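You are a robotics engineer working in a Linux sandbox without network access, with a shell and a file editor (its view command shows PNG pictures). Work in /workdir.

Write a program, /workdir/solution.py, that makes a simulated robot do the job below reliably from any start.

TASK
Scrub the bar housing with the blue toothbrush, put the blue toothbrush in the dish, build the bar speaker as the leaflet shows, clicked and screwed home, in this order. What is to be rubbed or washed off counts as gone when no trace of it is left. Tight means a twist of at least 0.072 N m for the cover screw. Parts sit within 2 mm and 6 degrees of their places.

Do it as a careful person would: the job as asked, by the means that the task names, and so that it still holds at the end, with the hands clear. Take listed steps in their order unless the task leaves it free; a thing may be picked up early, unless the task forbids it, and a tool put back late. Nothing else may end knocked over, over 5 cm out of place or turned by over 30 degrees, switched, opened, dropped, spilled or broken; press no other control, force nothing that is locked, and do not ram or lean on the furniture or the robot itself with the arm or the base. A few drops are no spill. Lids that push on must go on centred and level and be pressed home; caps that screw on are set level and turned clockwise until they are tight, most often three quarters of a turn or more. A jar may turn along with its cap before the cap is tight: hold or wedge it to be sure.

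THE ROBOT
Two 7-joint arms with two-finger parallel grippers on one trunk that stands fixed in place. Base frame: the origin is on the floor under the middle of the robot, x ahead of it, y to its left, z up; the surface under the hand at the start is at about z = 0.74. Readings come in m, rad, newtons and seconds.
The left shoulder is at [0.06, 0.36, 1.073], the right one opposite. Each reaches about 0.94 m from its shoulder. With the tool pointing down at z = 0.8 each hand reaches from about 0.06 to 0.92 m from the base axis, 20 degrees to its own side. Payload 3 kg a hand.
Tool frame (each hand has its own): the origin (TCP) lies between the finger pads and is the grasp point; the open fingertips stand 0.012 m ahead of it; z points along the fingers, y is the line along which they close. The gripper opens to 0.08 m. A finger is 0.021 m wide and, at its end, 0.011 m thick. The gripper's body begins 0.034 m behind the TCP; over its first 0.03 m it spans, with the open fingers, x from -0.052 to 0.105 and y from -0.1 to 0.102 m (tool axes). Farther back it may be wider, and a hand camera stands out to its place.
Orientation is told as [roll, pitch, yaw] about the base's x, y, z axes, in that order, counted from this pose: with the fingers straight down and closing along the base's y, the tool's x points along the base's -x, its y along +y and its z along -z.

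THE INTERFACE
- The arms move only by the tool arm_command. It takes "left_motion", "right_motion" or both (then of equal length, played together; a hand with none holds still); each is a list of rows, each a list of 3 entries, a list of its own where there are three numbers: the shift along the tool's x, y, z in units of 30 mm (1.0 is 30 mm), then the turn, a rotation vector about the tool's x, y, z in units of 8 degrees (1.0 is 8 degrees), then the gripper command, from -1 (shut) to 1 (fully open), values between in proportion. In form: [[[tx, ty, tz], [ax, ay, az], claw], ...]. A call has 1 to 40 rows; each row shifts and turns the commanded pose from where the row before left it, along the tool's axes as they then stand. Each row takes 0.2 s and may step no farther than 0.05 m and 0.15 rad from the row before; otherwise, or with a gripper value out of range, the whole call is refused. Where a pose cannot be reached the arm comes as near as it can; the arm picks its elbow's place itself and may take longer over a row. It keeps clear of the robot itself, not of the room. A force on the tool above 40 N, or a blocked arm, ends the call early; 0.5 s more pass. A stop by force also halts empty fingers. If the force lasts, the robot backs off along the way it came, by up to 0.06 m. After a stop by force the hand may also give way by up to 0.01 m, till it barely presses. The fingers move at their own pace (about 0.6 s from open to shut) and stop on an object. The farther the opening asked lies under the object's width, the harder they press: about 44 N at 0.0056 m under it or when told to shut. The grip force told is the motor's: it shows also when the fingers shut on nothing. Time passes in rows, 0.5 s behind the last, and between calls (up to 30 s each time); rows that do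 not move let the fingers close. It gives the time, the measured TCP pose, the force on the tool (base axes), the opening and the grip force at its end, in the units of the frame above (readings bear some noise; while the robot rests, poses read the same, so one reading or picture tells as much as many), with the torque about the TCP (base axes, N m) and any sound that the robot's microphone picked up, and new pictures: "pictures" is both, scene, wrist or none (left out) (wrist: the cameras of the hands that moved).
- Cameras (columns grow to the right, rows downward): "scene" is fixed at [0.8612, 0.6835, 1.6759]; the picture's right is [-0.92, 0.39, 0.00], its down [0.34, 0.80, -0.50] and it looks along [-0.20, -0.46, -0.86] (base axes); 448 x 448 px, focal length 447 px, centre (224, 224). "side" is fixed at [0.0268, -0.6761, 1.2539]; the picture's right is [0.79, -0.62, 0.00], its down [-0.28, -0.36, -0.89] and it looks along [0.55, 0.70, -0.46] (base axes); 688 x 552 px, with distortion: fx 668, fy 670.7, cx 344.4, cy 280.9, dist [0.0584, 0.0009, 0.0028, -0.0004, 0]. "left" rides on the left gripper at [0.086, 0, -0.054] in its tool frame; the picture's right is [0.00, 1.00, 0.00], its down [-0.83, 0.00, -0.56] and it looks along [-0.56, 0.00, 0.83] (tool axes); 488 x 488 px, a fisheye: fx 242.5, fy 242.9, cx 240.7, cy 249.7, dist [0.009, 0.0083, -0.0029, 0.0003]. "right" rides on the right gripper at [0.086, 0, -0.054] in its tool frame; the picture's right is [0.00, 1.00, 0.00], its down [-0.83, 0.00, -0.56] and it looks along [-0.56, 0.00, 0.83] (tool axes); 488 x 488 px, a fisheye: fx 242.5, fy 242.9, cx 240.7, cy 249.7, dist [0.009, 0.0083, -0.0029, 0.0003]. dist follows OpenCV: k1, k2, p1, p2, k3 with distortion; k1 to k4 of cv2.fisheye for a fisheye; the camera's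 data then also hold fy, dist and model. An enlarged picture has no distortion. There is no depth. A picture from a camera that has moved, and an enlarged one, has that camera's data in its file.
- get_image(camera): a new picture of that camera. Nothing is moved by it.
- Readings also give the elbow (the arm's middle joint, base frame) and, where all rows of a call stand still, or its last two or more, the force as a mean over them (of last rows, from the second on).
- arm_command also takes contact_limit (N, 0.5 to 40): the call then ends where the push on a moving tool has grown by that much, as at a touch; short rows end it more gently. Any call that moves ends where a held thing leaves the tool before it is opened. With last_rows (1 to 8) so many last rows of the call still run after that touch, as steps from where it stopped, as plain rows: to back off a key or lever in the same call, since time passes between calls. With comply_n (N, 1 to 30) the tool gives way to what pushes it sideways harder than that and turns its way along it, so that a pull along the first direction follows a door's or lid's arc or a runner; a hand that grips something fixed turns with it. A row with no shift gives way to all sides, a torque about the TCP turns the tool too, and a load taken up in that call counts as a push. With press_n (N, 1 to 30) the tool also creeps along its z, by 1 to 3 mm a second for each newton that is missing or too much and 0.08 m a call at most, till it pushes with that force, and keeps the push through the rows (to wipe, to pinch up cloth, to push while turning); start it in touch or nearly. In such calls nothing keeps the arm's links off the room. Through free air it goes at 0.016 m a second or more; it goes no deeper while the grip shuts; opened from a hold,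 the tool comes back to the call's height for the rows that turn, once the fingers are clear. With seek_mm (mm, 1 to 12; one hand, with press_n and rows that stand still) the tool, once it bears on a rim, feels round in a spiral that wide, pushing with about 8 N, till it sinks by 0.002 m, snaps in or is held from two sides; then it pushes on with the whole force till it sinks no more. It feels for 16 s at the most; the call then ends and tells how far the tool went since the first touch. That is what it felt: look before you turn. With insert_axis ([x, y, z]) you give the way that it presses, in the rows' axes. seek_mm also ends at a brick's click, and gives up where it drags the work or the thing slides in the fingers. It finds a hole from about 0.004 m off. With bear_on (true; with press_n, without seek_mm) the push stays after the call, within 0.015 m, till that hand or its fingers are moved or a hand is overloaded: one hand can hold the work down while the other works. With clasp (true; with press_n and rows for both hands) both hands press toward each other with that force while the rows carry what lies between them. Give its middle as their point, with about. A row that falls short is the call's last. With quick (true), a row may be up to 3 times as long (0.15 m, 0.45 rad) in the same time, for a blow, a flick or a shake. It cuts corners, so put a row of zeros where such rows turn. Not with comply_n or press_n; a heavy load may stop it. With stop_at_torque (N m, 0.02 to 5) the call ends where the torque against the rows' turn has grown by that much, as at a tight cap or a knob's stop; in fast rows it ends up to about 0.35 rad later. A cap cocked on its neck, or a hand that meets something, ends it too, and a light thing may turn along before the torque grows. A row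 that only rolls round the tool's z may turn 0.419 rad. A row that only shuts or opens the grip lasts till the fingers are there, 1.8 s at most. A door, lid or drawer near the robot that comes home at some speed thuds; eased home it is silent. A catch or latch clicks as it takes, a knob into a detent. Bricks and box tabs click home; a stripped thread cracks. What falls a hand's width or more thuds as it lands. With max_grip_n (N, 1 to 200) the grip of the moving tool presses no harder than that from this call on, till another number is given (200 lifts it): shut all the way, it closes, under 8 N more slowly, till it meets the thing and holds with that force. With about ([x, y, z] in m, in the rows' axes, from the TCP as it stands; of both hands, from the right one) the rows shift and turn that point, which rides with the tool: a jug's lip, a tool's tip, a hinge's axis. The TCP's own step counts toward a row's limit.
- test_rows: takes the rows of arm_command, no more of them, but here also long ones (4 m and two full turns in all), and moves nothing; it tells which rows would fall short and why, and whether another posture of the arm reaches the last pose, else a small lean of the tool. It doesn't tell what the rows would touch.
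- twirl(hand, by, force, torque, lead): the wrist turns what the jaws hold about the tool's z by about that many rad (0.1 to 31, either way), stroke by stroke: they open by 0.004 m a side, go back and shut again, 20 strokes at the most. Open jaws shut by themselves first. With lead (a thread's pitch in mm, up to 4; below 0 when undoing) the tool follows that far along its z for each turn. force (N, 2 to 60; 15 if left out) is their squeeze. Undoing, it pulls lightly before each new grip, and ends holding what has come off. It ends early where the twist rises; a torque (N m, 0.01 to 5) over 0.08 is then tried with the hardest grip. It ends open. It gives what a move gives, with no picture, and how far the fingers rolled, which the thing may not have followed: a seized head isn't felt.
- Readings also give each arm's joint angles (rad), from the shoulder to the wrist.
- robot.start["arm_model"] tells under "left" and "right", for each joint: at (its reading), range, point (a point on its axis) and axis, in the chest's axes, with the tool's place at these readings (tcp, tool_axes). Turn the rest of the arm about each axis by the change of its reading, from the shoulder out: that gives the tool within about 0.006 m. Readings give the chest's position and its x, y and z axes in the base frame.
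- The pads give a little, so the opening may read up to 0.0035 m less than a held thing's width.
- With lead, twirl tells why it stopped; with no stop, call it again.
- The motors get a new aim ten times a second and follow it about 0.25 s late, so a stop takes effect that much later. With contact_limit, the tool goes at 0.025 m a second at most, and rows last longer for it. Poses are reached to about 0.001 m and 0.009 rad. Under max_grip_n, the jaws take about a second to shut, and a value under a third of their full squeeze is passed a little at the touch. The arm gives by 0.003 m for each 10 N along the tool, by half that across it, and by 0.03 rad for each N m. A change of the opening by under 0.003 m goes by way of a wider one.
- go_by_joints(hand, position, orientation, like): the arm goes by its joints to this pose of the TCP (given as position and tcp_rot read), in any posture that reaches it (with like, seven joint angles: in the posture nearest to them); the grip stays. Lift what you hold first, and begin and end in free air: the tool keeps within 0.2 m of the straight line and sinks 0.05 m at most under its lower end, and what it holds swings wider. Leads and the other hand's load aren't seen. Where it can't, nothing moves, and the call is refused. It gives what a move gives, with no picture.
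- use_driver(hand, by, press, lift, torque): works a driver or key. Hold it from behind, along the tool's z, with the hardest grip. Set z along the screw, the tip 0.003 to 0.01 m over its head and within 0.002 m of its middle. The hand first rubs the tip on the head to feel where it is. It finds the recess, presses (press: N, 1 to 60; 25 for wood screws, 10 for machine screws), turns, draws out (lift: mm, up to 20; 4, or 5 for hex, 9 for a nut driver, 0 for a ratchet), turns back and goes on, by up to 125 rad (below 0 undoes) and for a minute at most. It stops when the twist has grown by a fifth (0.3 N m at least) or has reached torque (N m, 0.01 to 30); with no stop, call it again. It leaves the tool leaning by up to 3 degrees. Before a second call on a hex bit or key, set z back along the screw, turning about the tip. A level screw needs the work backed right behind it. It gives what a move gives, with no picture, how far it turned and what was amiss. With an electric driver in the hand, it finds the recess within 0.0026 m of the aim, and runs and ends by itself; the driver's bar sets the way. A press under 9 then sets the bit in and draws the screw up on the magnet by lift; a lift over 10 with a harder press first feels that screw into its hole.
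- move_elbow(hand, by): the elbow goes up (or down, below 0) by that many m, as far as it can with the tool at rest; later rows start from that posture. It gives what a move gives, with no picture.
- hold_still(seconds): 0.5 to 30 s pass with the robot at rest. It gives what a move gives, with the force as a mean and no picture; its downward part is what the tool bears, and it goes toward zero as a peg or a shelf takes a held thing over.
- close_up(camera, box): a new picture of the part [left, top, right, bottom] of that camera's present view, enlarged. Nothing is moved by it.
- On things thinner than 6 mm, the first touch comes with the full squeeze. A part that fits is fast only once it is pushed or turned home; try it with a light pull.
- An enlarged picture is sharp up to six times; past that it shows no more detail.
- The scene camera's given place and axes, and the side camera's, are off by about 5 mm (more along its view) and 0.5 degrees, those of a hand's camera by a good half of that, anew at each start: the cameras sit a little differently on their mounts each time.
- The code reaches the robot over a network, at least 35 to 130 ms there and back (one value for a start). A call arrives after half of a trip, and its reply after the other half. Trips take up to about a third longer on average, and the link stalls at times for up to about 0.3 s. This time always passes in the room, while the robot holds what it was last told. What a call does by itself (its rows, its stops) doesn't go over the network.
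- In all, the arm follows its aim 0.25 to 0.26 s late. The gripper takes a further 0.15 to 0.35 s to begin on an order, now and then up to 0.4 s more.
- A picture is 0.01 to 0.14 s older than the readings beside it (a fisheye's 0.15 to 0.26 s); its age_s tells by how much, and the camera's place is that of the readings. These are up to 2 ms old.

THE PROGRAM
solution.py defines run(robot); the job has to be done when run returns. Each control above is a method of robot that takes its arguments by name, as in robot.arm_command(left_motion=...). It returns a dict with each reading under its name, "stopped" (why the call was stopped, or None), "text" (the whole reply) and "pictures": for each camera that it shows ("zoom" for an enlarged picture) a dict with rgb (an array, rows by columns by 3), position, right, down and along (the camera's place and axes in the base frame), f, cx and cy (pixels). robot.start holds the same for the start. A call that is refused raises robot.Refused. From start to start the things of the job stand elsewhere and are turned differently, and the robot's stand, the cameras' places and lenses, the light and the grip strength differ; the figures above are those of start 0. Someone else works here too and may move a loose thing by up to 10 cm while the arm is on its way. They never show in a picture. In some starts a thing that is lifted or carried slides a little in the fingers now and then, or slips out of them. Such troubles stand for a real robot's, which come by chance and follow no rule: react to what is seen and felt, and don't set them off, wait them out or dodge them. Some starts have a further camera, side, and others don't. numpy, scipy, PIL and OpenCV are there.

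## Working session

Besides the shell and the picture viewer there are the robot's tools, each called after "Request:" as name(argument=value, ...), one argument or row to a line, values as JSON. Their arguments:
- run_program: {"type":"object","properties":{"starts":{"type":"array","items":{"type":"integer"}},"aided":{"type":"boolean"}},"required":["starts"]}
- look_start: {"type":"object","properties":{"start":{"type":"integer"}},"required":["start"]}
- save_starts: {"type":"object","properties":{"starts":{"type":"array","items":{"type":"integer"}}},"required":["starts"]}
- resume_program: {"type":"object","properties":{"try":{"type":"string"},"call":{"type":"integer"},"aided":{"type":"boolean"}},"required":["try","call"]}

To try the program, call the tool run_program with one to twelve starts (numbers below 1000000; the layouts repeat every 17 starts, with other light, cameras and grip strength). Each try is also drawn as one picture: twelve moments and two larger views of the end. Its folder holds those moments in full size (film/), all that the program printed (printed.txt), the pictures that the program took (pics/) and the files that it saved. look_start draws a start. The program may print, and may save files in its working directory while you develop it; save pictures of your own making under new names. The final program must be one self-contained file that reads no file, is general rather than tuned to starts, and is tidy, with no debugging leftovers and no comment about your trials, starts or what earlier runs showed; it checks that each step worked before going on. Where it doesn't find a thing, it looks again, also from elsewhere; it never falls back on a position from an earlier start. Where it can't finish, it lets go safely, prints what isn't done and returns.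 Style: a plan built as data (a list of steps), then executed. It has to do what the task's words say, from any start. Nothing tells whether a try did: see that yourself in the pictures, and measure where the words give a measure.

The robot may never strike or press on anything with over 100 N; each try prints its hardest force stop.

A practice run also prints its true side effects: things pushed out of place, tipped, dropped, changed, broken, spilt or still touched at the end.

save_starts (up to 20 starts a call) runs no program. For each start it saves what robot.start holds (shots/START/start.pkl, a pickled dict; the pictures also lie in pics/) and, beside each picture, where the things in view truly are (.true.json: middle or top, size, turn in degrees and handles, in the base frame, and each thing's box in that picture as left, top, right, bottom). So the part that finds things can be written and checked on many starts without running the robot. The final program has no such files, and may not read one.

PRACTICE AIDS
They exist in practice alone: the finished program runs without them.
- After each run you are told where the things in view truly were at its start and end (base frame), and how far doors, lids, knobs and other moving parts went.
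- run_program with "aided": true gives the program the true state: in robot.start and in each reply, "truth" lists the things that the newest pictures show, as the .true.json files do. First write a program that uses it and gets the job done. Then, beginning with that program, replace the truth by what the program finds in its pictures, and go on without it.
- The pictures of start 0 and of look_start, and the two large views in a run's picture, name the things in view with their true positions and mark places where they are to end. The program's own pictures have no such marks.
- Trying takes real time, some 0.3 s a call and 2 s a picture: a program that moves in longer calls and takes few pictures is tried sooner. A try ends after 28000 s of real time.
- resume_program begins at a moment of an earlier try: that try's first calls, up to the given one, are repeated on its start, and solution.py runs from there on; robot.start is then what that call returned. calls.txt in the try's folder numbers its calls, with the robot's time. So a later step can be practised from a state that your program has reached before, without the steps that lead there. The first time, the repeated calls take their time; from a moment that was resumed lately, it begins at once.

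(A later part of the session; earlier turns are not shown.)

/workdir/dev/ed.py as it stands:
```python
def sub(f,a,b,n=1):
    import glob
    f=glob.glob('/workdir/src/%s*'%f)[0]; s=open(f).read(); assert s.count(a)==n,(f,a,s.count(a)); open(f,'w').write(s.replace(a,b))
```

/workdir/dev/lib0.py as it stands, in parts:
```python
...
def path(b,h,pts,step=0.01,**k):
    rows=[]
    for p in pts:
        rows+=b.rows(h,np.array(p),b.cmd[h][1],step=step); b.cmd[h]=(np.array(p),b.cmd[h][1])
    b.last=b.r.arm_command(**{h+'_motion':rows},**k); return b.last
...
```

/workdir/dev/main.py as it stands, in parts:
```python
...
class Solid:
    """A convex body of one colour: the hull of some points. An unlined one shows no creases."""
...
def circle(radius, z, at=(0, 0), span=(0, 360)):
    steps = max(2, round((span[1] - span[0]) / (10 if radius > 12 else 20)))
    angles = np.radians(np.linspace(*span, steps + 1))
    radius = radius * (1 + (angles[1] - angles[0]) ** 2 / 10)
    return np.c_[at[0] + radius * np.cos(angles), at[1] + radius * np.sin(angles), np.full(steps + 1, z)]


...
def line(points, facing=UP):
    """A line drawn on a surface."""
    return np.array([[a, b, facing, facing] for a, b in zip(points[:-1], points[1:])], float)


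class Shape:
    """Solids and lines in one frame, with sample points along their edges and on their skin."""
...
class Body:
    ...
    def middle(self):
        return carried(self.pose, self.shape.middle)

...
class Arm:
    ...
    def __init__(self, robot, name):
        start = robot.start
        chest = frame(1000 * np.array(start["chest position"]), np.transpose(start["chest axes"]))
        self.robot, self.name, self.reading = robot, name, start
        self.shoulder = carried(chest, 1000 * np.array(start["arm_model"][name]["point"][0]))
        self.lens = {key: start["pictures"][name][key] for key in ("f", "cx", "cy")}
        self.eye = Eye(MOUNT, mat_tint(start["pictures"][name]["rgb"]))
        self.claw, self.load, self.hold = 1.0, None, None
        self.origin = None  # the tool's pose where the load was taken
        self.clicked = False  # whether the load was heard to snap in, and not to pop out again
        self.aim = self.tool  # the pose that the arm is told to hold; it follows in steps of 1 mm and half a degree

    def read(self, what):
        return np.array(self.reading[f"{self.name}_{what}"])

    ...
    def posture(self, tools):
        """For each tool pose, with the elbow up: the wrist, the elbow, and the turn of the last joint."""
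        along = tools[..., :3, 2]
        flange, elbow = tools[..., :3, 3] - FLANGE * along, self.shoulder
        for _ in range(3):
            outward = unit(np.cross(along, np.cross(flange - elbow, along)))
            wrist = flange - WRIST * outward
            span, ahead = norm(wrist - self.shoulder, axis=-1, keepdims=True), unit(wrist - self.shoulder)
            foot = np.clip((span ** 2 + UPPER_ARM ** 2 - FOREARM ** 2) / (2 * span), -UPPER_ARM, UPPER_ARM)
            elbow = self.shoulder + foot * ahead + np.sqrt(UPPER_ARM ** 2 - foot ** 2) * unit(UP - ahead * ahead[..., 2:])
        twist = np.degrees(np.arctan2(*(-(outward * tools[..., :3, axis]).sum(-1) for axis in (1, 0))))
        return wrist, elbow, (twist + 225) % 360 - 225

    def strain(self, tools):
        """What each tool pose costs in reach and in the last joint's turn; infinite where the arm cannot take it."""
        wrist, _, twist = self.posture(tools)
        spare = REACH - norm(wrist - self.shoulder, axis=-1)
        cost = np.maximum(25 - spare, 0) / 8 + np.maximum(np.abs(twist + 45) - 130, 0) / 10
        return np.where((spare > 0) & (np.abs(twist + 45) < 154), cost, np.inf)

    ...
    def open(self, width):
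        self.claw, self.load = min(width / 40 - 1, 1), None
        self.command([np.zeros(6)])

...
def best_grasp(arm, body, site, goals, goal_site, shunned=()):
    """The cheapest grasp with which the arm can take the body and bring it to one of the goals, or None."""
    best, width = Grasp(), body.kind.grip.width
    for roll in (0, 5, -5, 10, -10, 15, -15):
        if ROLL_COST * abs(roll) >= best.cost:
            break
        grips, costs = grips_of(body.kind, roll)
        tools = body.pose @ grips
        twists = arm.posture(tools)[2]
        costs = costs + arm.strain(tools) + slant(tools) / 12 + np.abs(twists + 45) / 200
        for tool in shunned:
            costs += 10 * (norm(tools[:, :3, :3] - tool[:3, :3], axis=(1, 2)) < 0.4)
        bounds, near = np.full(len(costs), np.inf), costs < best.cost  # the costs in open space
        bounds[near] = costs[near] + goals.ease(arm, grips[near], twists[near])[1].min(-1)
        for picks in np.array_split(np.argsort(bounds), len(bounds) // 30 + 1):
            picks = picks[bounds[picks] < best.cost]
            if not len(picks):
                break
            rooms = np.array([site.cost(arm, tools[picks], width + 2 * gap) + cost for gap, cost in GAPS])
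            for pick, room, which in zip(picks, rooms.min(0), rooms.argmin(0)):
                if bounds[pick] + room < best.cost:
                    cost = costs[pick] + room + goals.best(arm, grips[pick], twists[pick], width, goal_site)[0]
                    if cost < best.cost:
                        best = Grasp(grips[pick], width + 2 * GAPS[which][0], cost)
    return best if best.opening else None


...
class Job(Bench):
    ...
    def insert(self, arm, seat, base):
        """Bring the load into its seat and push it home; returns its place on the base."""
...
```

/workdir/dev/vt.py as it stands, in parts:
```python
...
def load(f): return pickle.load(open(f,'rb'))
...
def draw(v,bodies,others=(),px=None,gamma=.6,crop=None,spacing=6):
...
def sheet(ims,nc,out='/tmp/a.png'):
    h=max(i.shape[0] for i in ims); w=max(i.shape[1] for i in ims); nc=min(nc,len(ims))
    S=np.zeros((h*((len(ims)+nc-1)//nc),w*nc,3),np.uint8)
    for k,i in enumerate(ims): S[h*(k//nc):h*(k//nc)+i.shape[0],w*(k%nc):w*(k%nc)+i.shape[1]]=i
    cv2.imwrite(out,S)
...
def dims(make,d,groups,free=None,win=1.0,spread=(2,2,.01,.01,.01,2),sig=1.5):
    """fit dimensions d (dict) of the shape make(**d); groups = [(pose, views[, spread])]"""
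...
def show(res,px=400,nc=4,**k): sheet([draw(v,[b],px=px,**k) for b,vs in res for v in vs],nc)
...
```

```bash
cd /workdir; W=260 dev/lgm 045_start22 16 16 | head -40; python3 - <<'E'
import pickle,numpy as np
s=pickle.load(open('/workdir/shots/0/start.pkl','rb'))
m=s['arm_model']['right']
for k,v in m.items(): print(k,np.round(np.array(v),4).tolist())
E
```

```text
 110 230 371 STEP 16 fit the rubber foot
 111 236 375 . arm r 20 [ 822. -402.9 111.1] [ -0.2 8.1 -75. ] F [0.5 0.6 0. ] o58.6 
 113 238 377 pic v032 right
 113 238 380 search rubber foot | [ 803.9 -329.3 0. -0. -0. 0. ] e0.65 c0.93 q0.62 v032
 113 238 395 grasp rubber foot right [ 1.8 -0.9 22.8 -5. -10. 180. ] open 28 cost 17.6
 114 253 403 . arm r 1 [ 822.1 -402.6 111.3] [ -0.1 8. -75.1] F [ 0.7 -0.2 0.2] o27.8 
 115 257 406 . arm r 15 [ 812.9 -358.2 165.8] [ -8.9 -1.8 -141.2] F [-0.5 -0.6 0.3] o27.8 right hand out of reach, approached as far as the arm can: row 10 (row 10: joint 7 at its end (1 is at the shoulder); short by 0.022 m and 0.14 rad)
 115 257 406 SETBACK the right arm did not get through: out of reach
 115 257 419 grasp rubber foot right [ 1.8 -0.9 22.8 -5. -10. 180. ] open 28 cost 17.6
 116 270 426 . arm r 1 [ 812.9 -358.1 165.7] [ -8.9 -1.7 -141.2] F [0.3 0.2 0.2] o27.8 
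 117 271 427 . arm r 6 [ 812.8 -357. 165.3] [ -8.9 -1.7 -141.2] F [ 0.8 -0.6 -0.1] o27.8 right hand out of reach, approached as far as the arm can: row 1 (row 1: joint 7 at its end (1 is at the shoulder); short by 0.015 m and 0.14 rad)
 117 271 427 SETBACK the right arm did not get through: out of reach
 117 271 441 grasp rubber foot right [ 1.8 -0.9 22.8 -5. -10. 180. ] open 28 cost 17.6
 118 284 448 . arm r 1 [ 812.7 -357.1 165.4] [ -8.9 -1.7 -141.2] F [-0.2 -0.3 0.5] o27.8 
 119 285 449 . arm r 9 [ 812.5 -357.1 166.5] [ -8.9 -1.7 -141.2] F [-0.3 -0.8 0.1] o27.8 right hand out of reach, approached as far as the arm can: row 4 (row 4: joint 7 at its end (1 is at the shoulder); short by 0.021 m and 0.14 rad)
 119 285 449 SETBACK the right arm did not get through: out of reach
 119 285 462 grasp rubber foot right [ 1.8 -0.9 22.8 -5. -10. 180. ] open 28 cost 17.6
 120 298 469 . arm r 1 [ 812.5 -357.1 166.5] [ -8.9 -1.7 -141.2] F [ 1.3 -0.7 -0.1] o27.8 
 121 299 470 . arm r 6 [ 812.5 -357.1 166.5] [ -8.9 -1.7 -141.2] F [-0.1 -0.5 -0.1] o27.8 right hand out of reach, approached as far as the arm can: row 1 (row 1: joint 7 at its end (1 is at the shoulder); short by 0.017 m and 0.14 rad)
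 121 299 470 SETBACK the right arm did not get through: out of reach
 121 299 483 grasp rubber foot right [ 1.8 -0.9 22.8 -5. -10. 180. ] open 28 cost 17.6
 122 311 490 . arm r 1 [ 812.5 -357.1 166.5] [ -8.9 -1.7 -141.2] F [-0.2 -0.2 -0.1] o27.8 
 123 312 491 . arm r 6 [ 812.5 -357.1 166.5] [ -8.9 -1.7 -141.2] F [0.3 1.3 0.2] o27.8 right hand out of reach, approached as far as the arm can: row 1 (row 1: joint 7 at its end (1 is at the shoulder); short by 0.017 m and 0.14 rad)
 123 312 491 SETBACK the right arm did not get through: out of reach
at [0.2246, -0.108, 0.0962, 2.2028, 0.012, 1.0463, 0.3143]
range [[-2.8623, 2.8623], [-1.7279, 1.7279], [-2.8623, 2.8623], [0.1047, 3.0369], [-2.8623, 2.8623], [-0.576, 3.1241], [-3.6477, 2.0769]]
point [[0.06, -0.36, 0.0], [0.06, -0.36, 0.0], [0.0268, -0.3676, 0.3142], [0.1046, -0.3417, 0.323], [0.4597, -0.2253, 0.2021], [0.4597, -0.2253, 0.2021], [0.5434, -0.1981, 0.0951]]
axis [[0.0, 0.0, 1.0], [-0.2227, 0.9749, 0.0], [-0.1051, -0.024, 0.9942], [-0.3147, 0.9491, -0.0103], [0.8232, 0.2675, -0.5007], [-0.309, 0.9511, 0.0], [0.0001, 0.0001, -1.0]]Traceback (most recent call last):
    return bound(*args, **kwds)
numpy._core._exceptions._UFuncOutputCastingError: Cannot cast ufunc 'multiply' output from dtype('float64') to dtype('bool') with casting rule 'same_kind'

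During handling of the above exception, another exception occurred:

Traceback (most recent call last):
  File "<stdin>", line 4, in <module>
numpy._core._exceptions._UFuncOutputCastingError: Cannot cast ufunc 'multiply' output from dtype('float64') to dtype('bool') with casting rule 'same_kind'
```

```bash
cd /workdir; python3 - <<'E'
import pickle,numpy as np
for n in (0,5):
  s=pickle.load(open(f'/workdir/shots/{n}/start.pkl','rb'))
  for h in('left','right'):
    m=s['arm_model'][h]; print(h,s[h+'_position'],s[h+'_tcp_rot'])
    for k,v in m.items(): print('  ',k,v)
E
grep -h "   \. arm r" runs/04*/log.txt | awk -F'[][]' '{split($4,a," "); print int(a[3]/15)*15}' | sort -n | uniq -c | tr '\n' ' '; echo; grep -h "   \. arm l" runs/04*/log.txt | awk -F'[][]' '{split($4,a," "); print int(a[3]/15)*15}' | sort -n | uniq -c | tr '\n' ' '
```

```text
left [0.5217, 0.1902, 1.0735] [0.0, 0.0, -0.002]
   at [0.26267, -0.16616, 0.08622, 2.25235, 0.01623, 1.05558, 0.33842]
   range [[-2.86234, 2.86234], [-1.72788, 1.72788], [-2.86234, 2.86234], [0.10472, 3.03687], [-2.86234, 2.86234], [-0.57596, 3.12414], [-3.64774, 2.07694]]
   point [[0.06, 0.36, 0.0], [0.06, 0.36, 0.0], [0.0095, 0.3736, 0.3116], [0.086, 0.3457, 0.3252], [0.4388, 0.2195, 0.2076], [0.4388, 0.2195, 0.2076], [0.5217, 0.1902, 0.1005]]
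   axis [[0.0, 0.0, -1.0], [0.2597, 0.9657, 0.0], [0.1597, -0.043, -0.9862], [0.3408, 0.94, 0.0142], [-0.8201, 0.2899, 0.4933], [0.3333, 0.9428, 0.0002], [0.0005, -0.0004, 1.0]]
   slides [False, False, False, False, False, False, False]
   tcp [0.5217, 0.1903, 0.0005]
   tool_axes [[-1.0, 0.0014, 0.0005], [0.0014, 1.0, 0.0004], [-0.0005, 0.0004, -1.0]]
right [0.5434, -0.198, 1.0681] [0.0, 0.0, 0.0]
   at [0.22462, -0.10804, 0.09617, 2.20278, 0.01204, 1.04632, 0.31433]
   range [[-2.86234, 2.86234], [-1.72788, 1.72788], [-2.86234, 2.86234], [0.10472, 3.03687], [-2.86234, 2.86234], [-0.57596, 3.12414], [-3.64774, 2.07694]]
   point [[0.06, -0.36, 0.0], [0.06, -0.36, 0.0], [0.0268, -0.3676, 0.3142], [0.1046, -0.3417, 0.323], [0.4597, -0.2253, 0.2021], [0.4597, -0.2253, 0.2021], [0.5434, -0.1981, 0.0951]]
   axis [[0.0, 0.0, 1.0], [-0.2227, 0.9749, 0.0], [-0.1051, -0.024, 0.9942], [-0.3147, 0.9491, -0.0103], [0.8232, 0.2675, -0.5007], [-0.309, 0.9511, 0.0], [0.0001, 0.0001, -1.0]]
   slides [False, False, False, False, False, False, False]
   tcp [0.5434, -0.1981, -0.0049]
   tool_axes [[-1.0, 0.0002, -0.0001], [0.0002, 1.0, 0.0001], [0.0001, 0.0001, -1.0]]
left [0.6084, 0.2751, 1.0366] [0.0, 0.0, 0.0]
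   at [0.09983, 0.05637, 0.05411, 2.09143, -0.00367, 0.99397, 0.15568]
   range [[-2.86234, 2.86234], [-1.72788, 1.72788], [-2.86234, 2.86234], [0.10472, 3.03687], [-2.86234, 2.86234], [-0.57596, 3.12414], [-3.64774, 2.07694]]
   point [[0.06, 0.36, 0.0], [0.06, 0.36, 0.0], [0.0777, 0.3582, 0.3155], [0.1591, 0.3456, 0.3109], [0.5216, 0.2889, 0.1706], [0.5216, 0.2889, 0.1706], [0.6085, 0.2753, 0.0636]]
   axis [[0.0, 0.0, -1.0], [0.0997, 0.995, 0.0], [-0.0561, 0.0056, -0.9984], [0.1533, 0.9882, -0.003], [-0.828, 0.1301, 0.5454], [0.1553, 0.9879, 0.0], [0.0, 0.0, 1.0]]
   slides [False, False, False, False, False, False, False]
   tcp [0.6085, 0.2753, -0.0364]
   tool_axes [[-1.0, 0.0002, 0.0], [0.0002, 1.0, 0.0], [0.0, 0.0, -1.0]]
right [0.6109, -0.2383, 0.9885] [0.0, 0.0, 0.0]
   at [0.13893, 0.14277, 0.08063, 2.1122, -0.01484, 0.88715, 0.22829]
   range [[-2.86234, 2.86234], [-1.72788, 1.72788], [-2.86234, 2.86234], [0.10472, 3.03687], [-2.86234, 2.86234], [-0.57596, 3.12414], [-3.64774, 2.07694]]
   point [[0.06, -0.36, 0.0], [0.06, -0.36, 0.0], [0.1045, -0.3538, 0.3128], [0.1842, -0.3359, 0.3011], [0.5253, -0.258, 0.1225], [0.5253, -0.258, 0.1225], [0.611, -0.2381, 0.0155]]
   axis [[0.0, 0.0, 1.0], [-0.1385, 0.9904, 0.0], [0.1409, 0.0197, 0.9898], [-0.217, 0.9761, 0.0115], [0.7552, 0.1753, -0.6316], [-0.2261, 0.9741, 0.0], [0.0001, 0.0001, -1.0]]
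   slides [False, False, False, False, False, False, False]
   tcp [0.611, -0.2381, -0.0845]
   tool_axes [[-1.0, 0.0003, -0.0001], [0.0003, 1.0, 0.0001], [0.0001, 0.0001, -1.0]]
     10 -135       3 -120       8 -105      44 -90      23 -75      30 -60      66 -45     129 -30      81 -15     285 0      12 15      37 30      41 45      17 60      13 75       3 90       1 150       8 165 
      2 -165      26 -135      13 -120       1 -105      87 -90      48 -75       4 -60      25 -45      10 -30       1 -15      52 0       9 15       1 30       6 45       4 90       1 150 
```

```bash
cd /workdir; cat > dev/times.py <<'E'
import sys,re,glob,collections
for r in sys.argv[1:]:
  for f in sorted(glob.glob(f'/workdir/runs/{r}*/log.txt')):
    T=collections.defaultdict(lambda:[0,0,0]); p=(0,0)
    for l in open(f):
        m=re.match(r'\s*(\d+)\s+(\d+)\s+(\d+)\s+(.*)',l)
        if not m: continue
        s,t=int(m[2]),int(m[3]); w=m[4].split()
        k=w[0] if w[0]!='.' else w[1]+('-seek' if 'seek_' in l else '-press' if 'press=' in l else '-touch' if 'conta=' in l else '')
        if p!=(0,0): T[k][0]+=1; T[k][1]+=s-p[0]; T[k][2]+=t-p[1]
        p=(s,t) if (s,t)!=(0,0) else (0,.1)
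    print(f.split('/')[-2],p,' '.join('%s %d:%d/%d'%(k,*v) for k,v in sorted(T.items(),key=lambda e:-e[1][2]) if v[2]>4))
E
python3 dev/times.py 041 042 043 044 045; nproc; ps aux --sort=-%cpu | head -5
```

```text
041_start0 (196, 292) arm 27:159/113 search 16:0/103 pic 22:34/57 grasp 1:0/11
042_start0 (213, 186) arm 20:57/50 pic 7:11/16 arm-touch 8:13/13
043_start0 (706, 760) arm 139:299/323 arm-touch 60:98/127 pic 48:75/126 arm-seek 4:30/65 arm-press 12:26/54 fit 66:0/10 search 10:0/7 grasp 10:0/5
044_start0 (1093, 1334) arm 87:210/266 arm-touch 43:65/103 pic 32:52/80 arm-press 10:21/69 arm-seek 2:12/53 search 7:0/11 grasp 7:0/11 fit 43:0/6
045_start22 (798, 1217) arm 147:471/412 use 5:145/270 pic 75:119/191 search 22:0/156 grasp 12:0/78 arm-touch 32:50/64 arm-press 6:13/23 fit 60:0/17
045_start25 (871, 2097) grasp 41:0/865 arm 147:514/479 pic 79:122/210 search 29:0/173 use 3:80/129 arm-seek 5:77/123 arm-touch 35:55/67 arm-press 11:23/32 fit 56:0/14
045_start28 (1118, 1961) arm 206:554/572 use 5:166/404 pic 96:149/263 arm-seek 7:87/246 search 27:0/177 arm-touch 65:102/134 arm-press 26:60/119 fit 85:0/26 grasp 14:0/16
2
USER       PID %CPU %MEM    VSZ   RSS TTY      STAT START   TIME COMMAND
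root      6120  0.3  0.0      0     0 ?        I    14:23   0:10 [kdamond.0]
root         1  0.1  0.2  63008 11828 ?        S<Ll 09:07   0:34 /process_api --firecracker-init --addr 0.0.0.0:2024 --max-ws-buffer-size 32768 --block-local-connections --log-vsock-port 5002 --control-vsock-port 5001 --listen-vsock-port 2024 --tcp-readiness-only --auth-required
root        41  0.0  0.0      0     0 ?        SN   09:07   0:05 [khugepaged]
```

```bash
cd /workdir; export OMP_NUM_THREADS=1; python3 - <<'E'
import sys; sys.path.insert(0,'dev')
from ed import sub
sub('5',"""        \"\"\"For each tool pose, with the elbow up: the wrist, the elbow, and the turn of the last joint.\"\"\"""","""        \"\"\"For each tool pose, with the elbow up: the wrist, the elbow, and the last joint's turn from its middle.\"\"\"""")
sub('5',"return wrist, elbow, (twist + 225) % 360 - 225","return wrist, elbow, (twist + 45 * self.side + 180) % 360 - 180")
sub('5',"np.maximum(np.abs(twist + 45) - 130, 0) / 10","np.maximum(np.abs(twist) - 130, 0) / 10")
sub('5',"(np.abs(twist + 45) < 154)","(np.abs(twist) < 154)")
sub('5',"""        self.lens = {""","""        self.side = np.sign(self.shoulder[1])
        self.lens = {""")
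sub('6',"np.abs(twists + 45) / 200","np.abs(twists) / 200")
E
grep -h "rubber foot" runs/04[45]*/log.txt | grep -v STEP | cut -c1-170 | head -70; grep -H " driver " runs/043*/log.txt | cut -c1-200 | head -30
```

```text
 480  822  900   search rubber foot | [ 480.5 -374.5   -0.     0.    -0.    -0. ] e0.50 c0.74 q0.41 v079
 480  822  901   grasp rubber foot right [ -0.   0.  19.  -0.  -0. -45.] open 28 cost 0.2
 484  832  909   fit rubber foot [ 480.9 -374.2    0.    -0.    -0.     0. ] d [ 0.4  0.4  0.  -0.  -0.  -0. ] e0.51 c0.82 o1.00 n1519  v079 v080
 492  845  925   fit rubber foot [517.  252.   65.    2.5   3.5  59.9] d [ 0.7  0.   1.2 -1.6  3.9 -0. ] e0.60 c0.69 o0.85 n337  v081
 502  857  959   fit rubber foot [517.9 252.8  52.7  -0.1   0.2  59.8] d [ 0.3  0.4 -0.  -0.   0.  -0.1] e0.56 c0.94 o1.00 n441  v082
 505  864  967   search rubber foot | [ 526.4 -362.2    0.     0.    -0.     0. ] e0.50 c0.95 q0.48 v083
 505  864  968   grasp rubber foot right [ -0.   0.  19.  -0.  -0. -45.] open 28 cost 0.2
 509  873  976   fit rubber foot [ 526.3 -361.1    0.    -0.    -0.     0. ] d [-0.1  1.1  0.  -0.  -0.  -0. ] e0.50 c0.91 o1.00 n1519  v083 v084
 517  885  989   fit rubber foot [ 518.  -109.2   65.2    2.8    2.8   29.7] d [ 0.4 -0.   0.7  1.2  3.8 -0.1] e0.62 c0.75 o0.85 n337  v085
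 527  896 1024   fit rubber foot [ 514.6 -109.2   53.7   -0.2    0.    29.5] d [-0.5  0.1 -0.   0.  -0.   0. ] e0.64 c0.94 o1.00 n460  v086
  61  122  245   search rubber foot | [ 803.2 -328.5   -0.    -0.    -0.     0. ] e0.61 c0.83 q0.53 | [ 575.2 -183.6   -0.    -0.     0.    -0. ] e0.54 c0.85 q0.49 | [ 57
 113  238  380   search rubber foot | [ 803.9 -329.3    0.    -0.    -0.     0. ] e0.65 c0.93 q0.62 v032
 113  238  395   grasp rubber foot right [  1.8  -0.9  22.8  -5.  -10.  180. ] open 28 cost 17.6
 115  257  419   grasp rubber foot right [  1.8  -0.9  22.8  -5.  -10.  180. ] open 28 cost 17.6
 117  271  441   grasp rubber foot right [  1.8  -0.9  22.8  -5.  -10.  180. ] open 28 cost 17.6
 119  285  462   grasp rubber foot right [  1.8  -0.9  22.8  -5.  -10.  180. ] open 28 cost 17.6
 121  299  483   grasp rubber foot right [  1.8  -0.9  22.8  -5.  -10.  180. ] open 28 cost 17.6
 126  321  501   search rubber foot | [ 574.2 -184.5   -0.    -0.    -0.     0. ] e0.66 c0.93 q0.63 v033
 126  321  501   grasp rubber foot right [ -0.   0.  19.  -0.   0. -30.] open 28 cost 0.9
 130  330  509   fit rubber foot [ 574.7 -184.6    0.    -0.    -0.     0. ] d [ 0.4 -0.   0.  -0.  -0.   0. ] e0.55 c0.96 o1.00 n1522  v033 v034
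 138  340  519   fit rubber foot [ 515.6 -111.2   64.9   -0.3   -0.5   14.6] d [ 1.1 -0.3  0.1 -0.2 -0.7 -0. ] e0.49 c0.71 o1.00 n365  v035
 152  357  542   fit rubber foot [ 513.  -110.8   53.4   -0.4    0.4   14.6] d [ 0.  -0.1 -0.5 -0.4  0.3 -0. ] e0.60 c0.97 o1.00 n1004  v036 v037
 152  357  542   truth rubber foot [  -1. -181.   61.] yaw -2 tilt 0
  64  118  256   search rubber foot | [ 418.6 -279.6   -0.     0.    -0.    -0. ] e0.61 c0.83 q0.54 | [ 459.6 -162.4    9.    90.    -0.     1.1] e0.53 c0.79 q0.38 | [290
 115  240  389   search rubber foot | [ 426.2 -282.3    0.7  -13.1   -5.     0.6] e0.62 c0.92 q0.51 v036
 115  240  390   grasp rubber foot right [ -0.   0.  19.  -0.  -0. -45.] open 28 cost 1.6
 119  249  397   fit rubber foot [ 424.5 -281.4    1.    -2.6    0.3    0.1] d [-1.8  0.9  0.2 10.4  5.3  0. ] e0.52 c0.89 o0.88 n1486  v036 v037
 119  249  398   grasp rubber foot right [ -0.   0.  19.  -0.  -0. -45.] open 28 cost 0.5
 123  254  403   fit rubber foot [ 424.9 -281.1    0.    -0.    -0.     0.1] d [ 0.5  0.3 -0.9  2.6 -0.3  0. ] e0.50 c0.90 o1.00 n2362  v036 v037 v038
 132  265  414   fit rubber foot [ 564.9 -130.    31.8   -2.4   -1.2   -0.2] d [ 2.3 -2.9 -1.2 -2.4 -1.4 -0.3] e0.51 c0.87 o0.70 n341  v039
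 145  311  472   fit rubber foot [ 562.4 -127.9   33.1   -0.2   -0.1   -0.4] d [-0.  -0.2  0.  -0.4 -0.2 -0. ] e0.56 c0.89 o1.00 n361  v040
 158  329  493   fit rubber foot [ 566.5 -131.3   33.5    0.4    0.8  -15. ] d [ 0.1 -0.3 -0.   0.4  0.3 -0. ] e0.58 c0.96 o1.00 n360  v041
 167  342  508 SETBACK the rubber foot does not go home
 176  356  524   search rubber foot | [ 425.8 -279.6    0.     0.    -0.    -0. ] e0.61 c0.96 q0.59 v042
 176  356  525   grasp rubber foot right [ -0.   0.  19.  -0.  -0. -45.] open 28 cost 0.3
 180  366  532   fit rubber foot [ 425.6 -280.2   -0.    -0.    -0.    -0. ] d [-0.2 -0.6 -0.  -0.  -0.  -0. ] e0.49 c0.91 o1.00 n1540  v042 v043
 188  376  543   fit rubber foot [ 567.  -135.5   31.6   -2.6   -2.    -1. ] d [ 3.1 -3.8 -0.8 -2.9 -1.9 -0.6] e0.50 c0.87 o0.70 n341  v044
 202  409  585   fit rubber foot [ 563.7 -124.4   22.2   -0.2    0.1   -1.1] d [ 1.1  3.1  0.1 -0.2  0.1 -0. ] e0.47 c0.92 o1.00 n1090  v045 v046
 205  414  592   search rubber foot | [ 465.6 -160.9    9.    90.     0.     2.6] e0.68 c0.94 q0.55 v047
 205  414  616   grasp rubber foot right none
 205  414  618   grasp rubber foot left none
 205  414  618 SETBACK neither hand can take the rubber foot as it lies
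 205  414  641   grasp rubber foot right none
 205  414  643   grasp rubber foot left none
 205  414  643 SETBACK neither hand can take the rubber foot as it lies
 205  414  665   grasp rubber foot right none
 205  414  667   grasp rubber foot left none
 205  414  667 SETBACK neither hand can take the rubber foot as it lies
 205  414  691   grasp rubber foot right none
 205  414  692   grasp rubber foot left none
 205  414  692 SETBACK neither hand can take the rubber foot as it lies
 205  414  715   grasp rubber foot right none
 205  414  717   grasp rubber foot left none
 205  414  717 SETBACK neither hand can take the rubber foot as it lies
  61  126  256   search rubber foot | [ 536.6 -461.9   -0.    -0.    -0.     0. ] e0.69 c0.93 q0.66 | [ 651.5 -440.4    8.4   -0.    -0.     0. ] e0.63 c0.79 q0.50 | [ 53
 112  239  387   search rubber foot | [ 537.1 -462.3   -0.     0.    -0.    -0. ] e0.58 c0.93 q0.55 v032
 112  239  388   grasp rubber foot right [ -0.   0.  19.   0.  -0. -60.] open 28 cost 2.1
 116  248  395   fit rubber foot [ 537.1 -462.4   -0.    -0.    -0.     0. ] d [-0.  -0.1 -0.  -0.  -0.  -0. ] e0.54 c0.93 o1.00 n1498  v032 v033
 124  262  410   fit rubber foot [619.3 200.3  64.   -4.2  -2.8  59.9] d [ 3.8 -0.1 -1.2 -0.  -5.  -0.2] e0.51 c0.43 o0.70 n330 BAD v034
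 136  279  429   fit rubber foot [614.9 199.9  53.5   0.1   0.1  60. ] d [-0.   0.  -0.3 -0.1  0.2  0. ] e0.64 c0.96 o1.00 n1027  v035 v036
 136  279  429   truth rubber foot [  0. 180.  61.] yaw 244 tilt 0
 139  286  439   search rubber foot | [ 655.1 -444.2    1.4   -9.9   -8.1    0.7] e0.62 c0.93 q0.52 v037
 139  286  440   grasp rubber foot right [ -0.   0.  19.  -0.   0. -30.] open 28 cost 1.3
 143  295  448   fit rubber foot [ 653.4 -441.6   -0.    -0.    -0.     0. ] d [-1.7  2.6 -1.4  9.8  8.2 -0. ] e0.25 c0.46 o1.00 n1468 BAD v037 v038
 143  295  448 SETBACK the rubber foot is no longer where it was seen
 146  300  452   search rubber foot v039
 149  303  460   search rubber foot | [ 601.2 -496.7    0.    -0.    -0.     0. ] e0.55 c0.89 q0.51 v040
 152  309  468   search rubber foot | [ 600.8 -498.     7.2    0.    -0.    -0. ] e0.57 c0.94 q0.50 v041
 152  309  469   grasp rubber foot right [ -0.   0.  19.   0.  -0. -60.] open 28 cost 0.2
 156  318  476   fit rubber foot [ 600.5 -497.8   -0.     0.     0.     0. ] d [-0.3  0.2 -7.2 -0.   0.   0. ] e0.43 c0.91 o1.00 n1500  v041 v042
runs/043_start0/log.txt: 168  306  185   search driver | [723.9 572.2   0.3  -0.1   0.1 -40.2] e0.75 c0.92 q0.63 v037
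runs/043_start0/log.txt: 168  306  186   grasp driver left [-0.  -0.  26.8  0.  -0.  30. ] open 46 cost 0.5
runs/043_start0/log.txt: 172  312  192   fit driver [723.9 572.2   0.1  -0.    0.  -40.2] d [ 0.1 -0.  -0.2  0.  -0.1 -0. ] e0.62 c0.80 o1.00 n6693  v037 v038
runs/043_start0/log.txt: 181  326  208   fit driver [519.8 188.4  43.    0.1  -0.6  -0.3] d [ 2.5  1.6 -1.2  0.4 -0.5 -0.1] e0.56 c0.60 o0.85 n2619  v039
runs/043_start0/log.txt: 191  339  225   fit driver [515.  186.5  17.8   0.1   0.   -0.3] d [ 0.2 -0.2  0.   0.   0.1 -0.4] e0.57 c0.77 o1.00 n3075  v040
runs/043_start0/log.txt: 194  343  232   search driver | [666.5 408.1   0.1   0.   -0.  120. ] e0.79 c0.92 q0.65 v041
runs/043_start0/log.txt: 194  343  232   grasp driver left [   0.     0.    26.8    0.    -0.  -150. ] open 46 cost 0.4
runs/043_start0/log.txt: 198  350  239   fit driver [666.6 408.    0.1  -0.   -0.  120.1] d [ 0.  -0.1  0.   0.  -0.   0.1] e0.63 c0.82 o1.00 n7181  v041 v042
runs/043_start0/log.txt: 207  364  255   fit driver [513.6 -50.3  45.1  -0.4   1.1   0.2] d [-1.7 -1.1 -0.1 -0.4  1.1 -0.2] e0.51 c0.72 o1.00 n2859  v043
runs/043_start0/log.txt: 218  378  277   fit driver [516.1 -49.5  44.2   0.5  -0.1   0.7] d [-0.1 -0.  -0.1  0.1  0.  -0. ] e0.52 c0.71 o1.00 n2849  v044
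runs/043_start0/log.txt: 229  393  298   fit driver [517.3 -48.9  44.6   0.2  -0.    0.3] d [-0.  -0.  -0.1  0.1 -0.1  0.1] e0.52 c0.66 o1.00 n2849  v045
runs/043_start0/log.txt: 238  410  326   fit driver [512.5 -48.7  17.7  -0.1   0.1   1.2] d [-1.1  0.2  0.1 -0.1  0.1  1.2] e0.54 c0.75 o1.00 n3246  v046
```

```bash
cd /workdir; export OMP_NUM_THREADS=1; cat > /tmp/f1.py <<'E'
import sys; sys.path.insert(0,'/workdir/dev')
import wrap; from wrap import *
import vt
def fv(run,n,kind):
    d=glob.glob(f'/workdir/runs/{run}*')[0]; v=pickle.load(open(d+'/v/v%03d.pkl'%n,'rb'))
    f=pickle.load(open(sorted(glob.glob(d+'/v/f*_v%03d_%s.pkl'%(n,kind)))[-1],'rb')); return v,f[3].body,f
def V(run,n): return pickle.load(open(glob.glob(f'/workdir/runs/{run}*')[0]+'/v/v%03d.pkl'%n,'rb'))
if __name__=='__main__':
  ims=[]
  for run,n in [('045_start22',33),('045_start22',34),('045_start22',35),('045_start22',37),('045_start25',47),('045_start28',33),('045_start28',34),('045_start28',37),('045_start28',41),('045_start28',42),('044',80),('044',81)]:
    v,b,_=fv(run,n,'rubber_foot'); ims.append(vt.draw(v,[b],px=330,crop=17,spacing=14))
  vt.sheet(ims,6)
E
python3 /tmp/f1.py
```

```text
(no output)
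```

View /tmp/a.png

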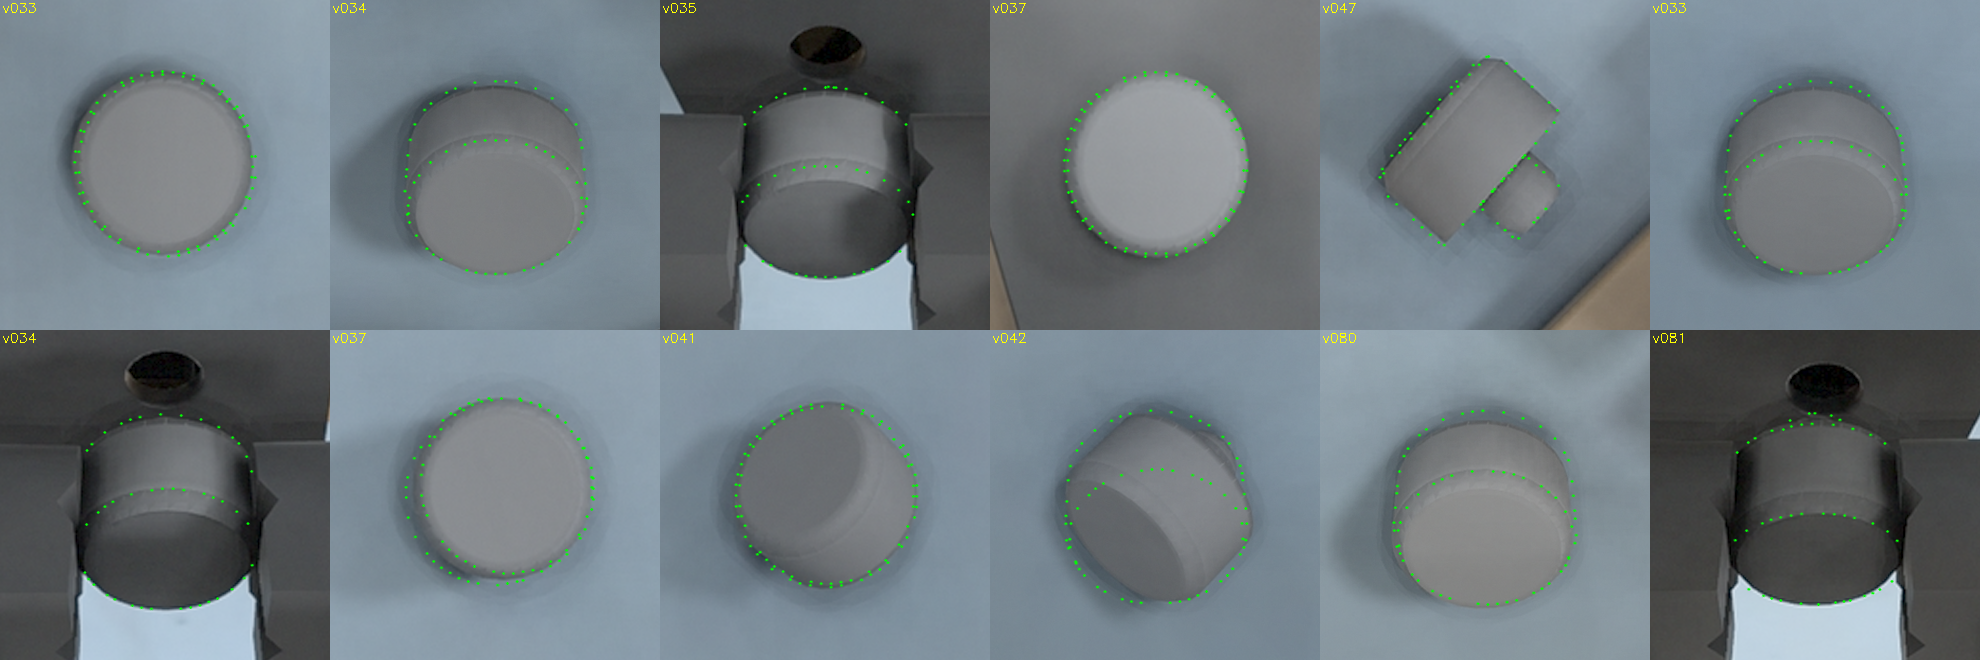

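```bash
cd /workdir; export OMP_NUM_THREADS=1; cat > /tmp/f2.py <<'E'
exec(open('/tmp/f1.py').read().split("if __name__")[0])
def foot(r0=9,z0=5.2,r1=8.7,z1=13.6,r2=7.5,h=15,rs=3.5,zs=1,rt=2.8):
    return Shape(Solid(np.vstack([circle(r0,z0),circle(r1,z1),circle(r2,h)]),'grey'),Solid(np.vstack([circle(rs,z0),circle(rs,zs),circle(rt,0)]),'grey'))
G=[]
for run,ns in [('045_start22',(33,34)),('045_start28',(32,33)),('044',(79,80)),('044',(83,84))]:
    v,b,_=fv(run,ns[-1],'rubber_foot'); G.append((b.pose,[V(run,n) for n in ns]))
v,b,_=fv('045_start25',47,'rubber_foot'); G.append((b.pose,[v],(1,1,.5,1,1,3)))
v,b,_=fv('045_start22',37,'rubber_foot'); G.append((b.pose,[V('045_start22',36),v],(1,1,1,.1,.1,.1)))
d=dict(r0=9,z0=5.2,r1=8.7,z1=13.6,r2=7.5,h=15,rs=3.5,zs=1,rt=2.8)
res=vt.dims(foot,d,G,win=.6,sig=.5); vt.show(res,px=330,nc=6,crop=15,spacing=14)
E
python3 /tmp/f2.py
```

```text
r0=8.85(0.06), z0=5.91(0.13), r1=8.92(0.04), z1=14.07(0.19), r2=8.13(0.03), h=15.17(0.08), rs=3.92(0.17), zs=0.59(0.22), rt=2.42(0.50) | support 0.59 [ 574.54 -184.58    0.04   -0.     -0.      0.37] [ 537.12 -462.27   -0.     -0.     -0.      0.47] [ 480.94 -374.64    0.     -0.01   -0.     -0.3 ] [ 526.37 -361.54    0.01   -0.01   -0.      0.97] [ 465.37 -160.25    9.03   90.17    0.03    3.  ] [ 512.96 -110.83   53.46   -0.42    0.43   14.59]
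```

View /tmp/a.png

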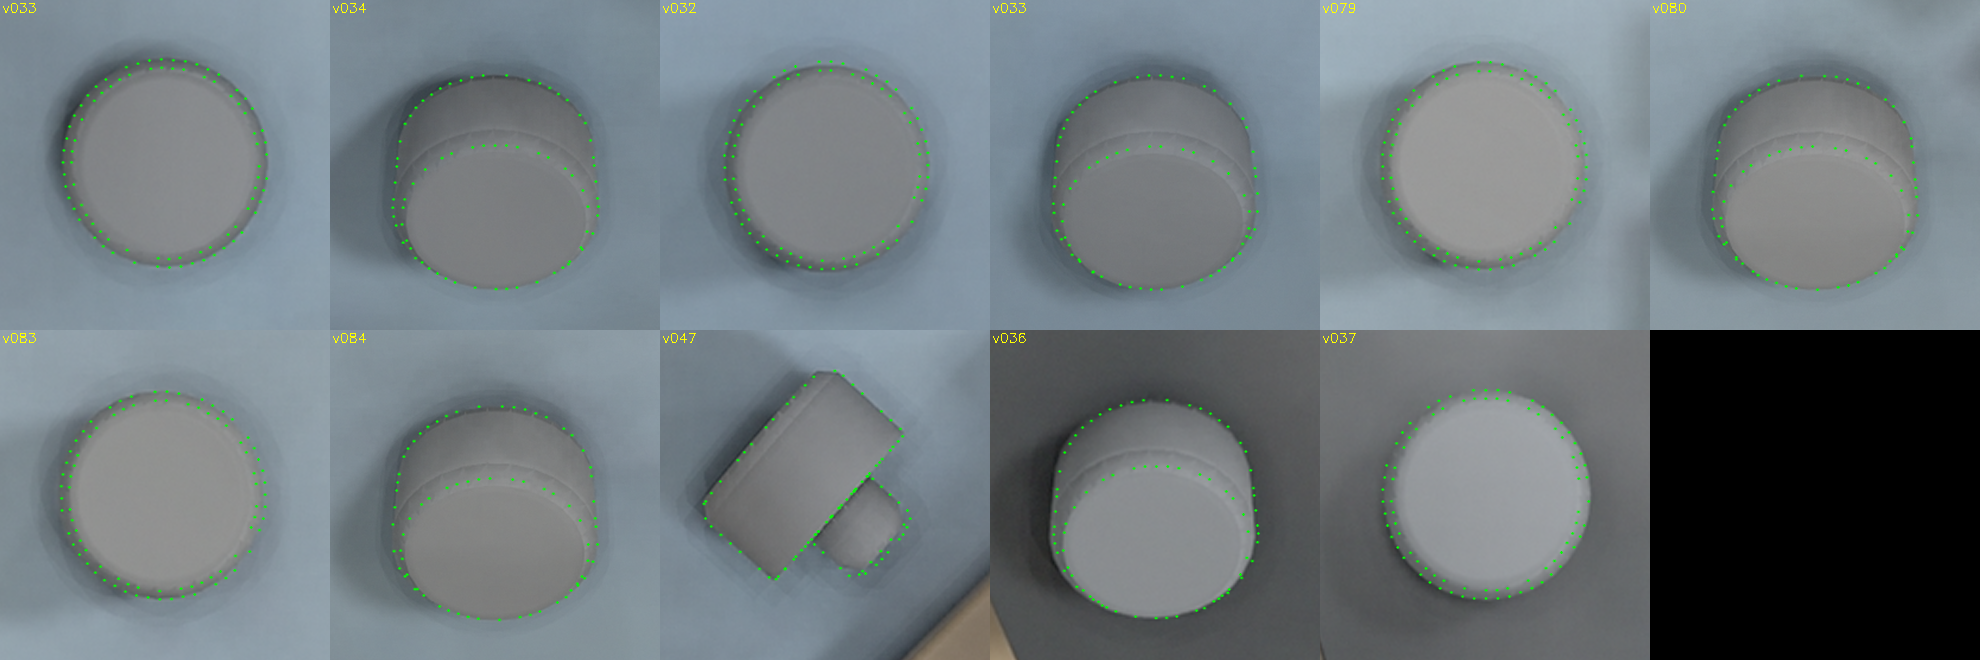

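```bash
cd /workdir; export OMP_NUM_THREADS=1; cat > /tmp/f2.py <<'E'
exec(open('/tmp/f1.py').read().split("if __name__")[0])
def foot(r0,z0,r1,z1,r2,h,rs,zs,rt):
    return Shape(Solid(np.vstack([circle(r0,z0),circle(r1,z1),circle(r2,h)]),'grey',False),line(circle(r2,h)),Solid(np.vstack([circle(r0,z0),circle(r1,z1)]),'grey'),Solid(np.vstack([circle(rs,z0),circle(rs,zs),circle(rt,0)]),'grey'))
G=[]
for run,ns in [('045_start22',(33,34)),('045_start28',(32,33)),('044',(79,80)),('044',(83,84))]:
    v,b,_=fv(run,ns[-1],'rubber_foot'); G.append((b.pose,[V(run,n) for n in ns]))
v,b,_=fv('045_start25',47,'rubber_foot'); G.append((b.pose,[v],(1,1,.5,1,1,3)))
v,b,_=fv('045_start22',37,'rubber_foot'); G.append((b.pose,[V('045_start22',36),v],(1,1,1,.1,.1,.1)))
d=dict(r0=8.9,z0=5.6,r1=8.9,z1=13.2,r2=7.6,h=15,rs=3.9,zs=1,rt=2.8)
res=vt.dims(foot,d,G,win=.4,sig=.3); ims=[vt.draw(v,[b],px=330,crop=15,spacing=14) for b,vs in res for v in vs][::2]
for n in (37,38,39,40,42,43):
    v,b,_=fv('043',n,'driver'); ims.append(vt.draw(v,[b],px=330,crop=36,spacing=1000))
for n in (37,38,39,40,42,43):
    v,b,_=fv('043',n,'driver'); ims.append(vt.draw(v,[b],px=330,crop=36,spacing=8))
vt.sheet(ims,6)
E
python3 /tmp/f2.py
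```

```text
r0=8.89(0.06), z0=6.02(0.12), r1=8.93(0.02), z1=14.09(0.07), r2=8.12(0.03), h=15.14(0.08), rs=3.93(0.15), zs=0.72(0.19), rt=2.76(0.30) | support 0.58 [ 574.54 -184.59    0.04   -0.     -0.      1.73] [ 537.09 -462.33   -0.     -0.     -0.      2.12] [ 480.95 -374.66    0.     -0.01   -0.      0.36] [ 526.38 -361.57    0.01   -0.01   -0.     -0.49] [ 465.35 -160.13    8.8    89.98    0.02    3.12] [ 512.89 -110.91   53.51   -0.43    0.44   14.58]
```

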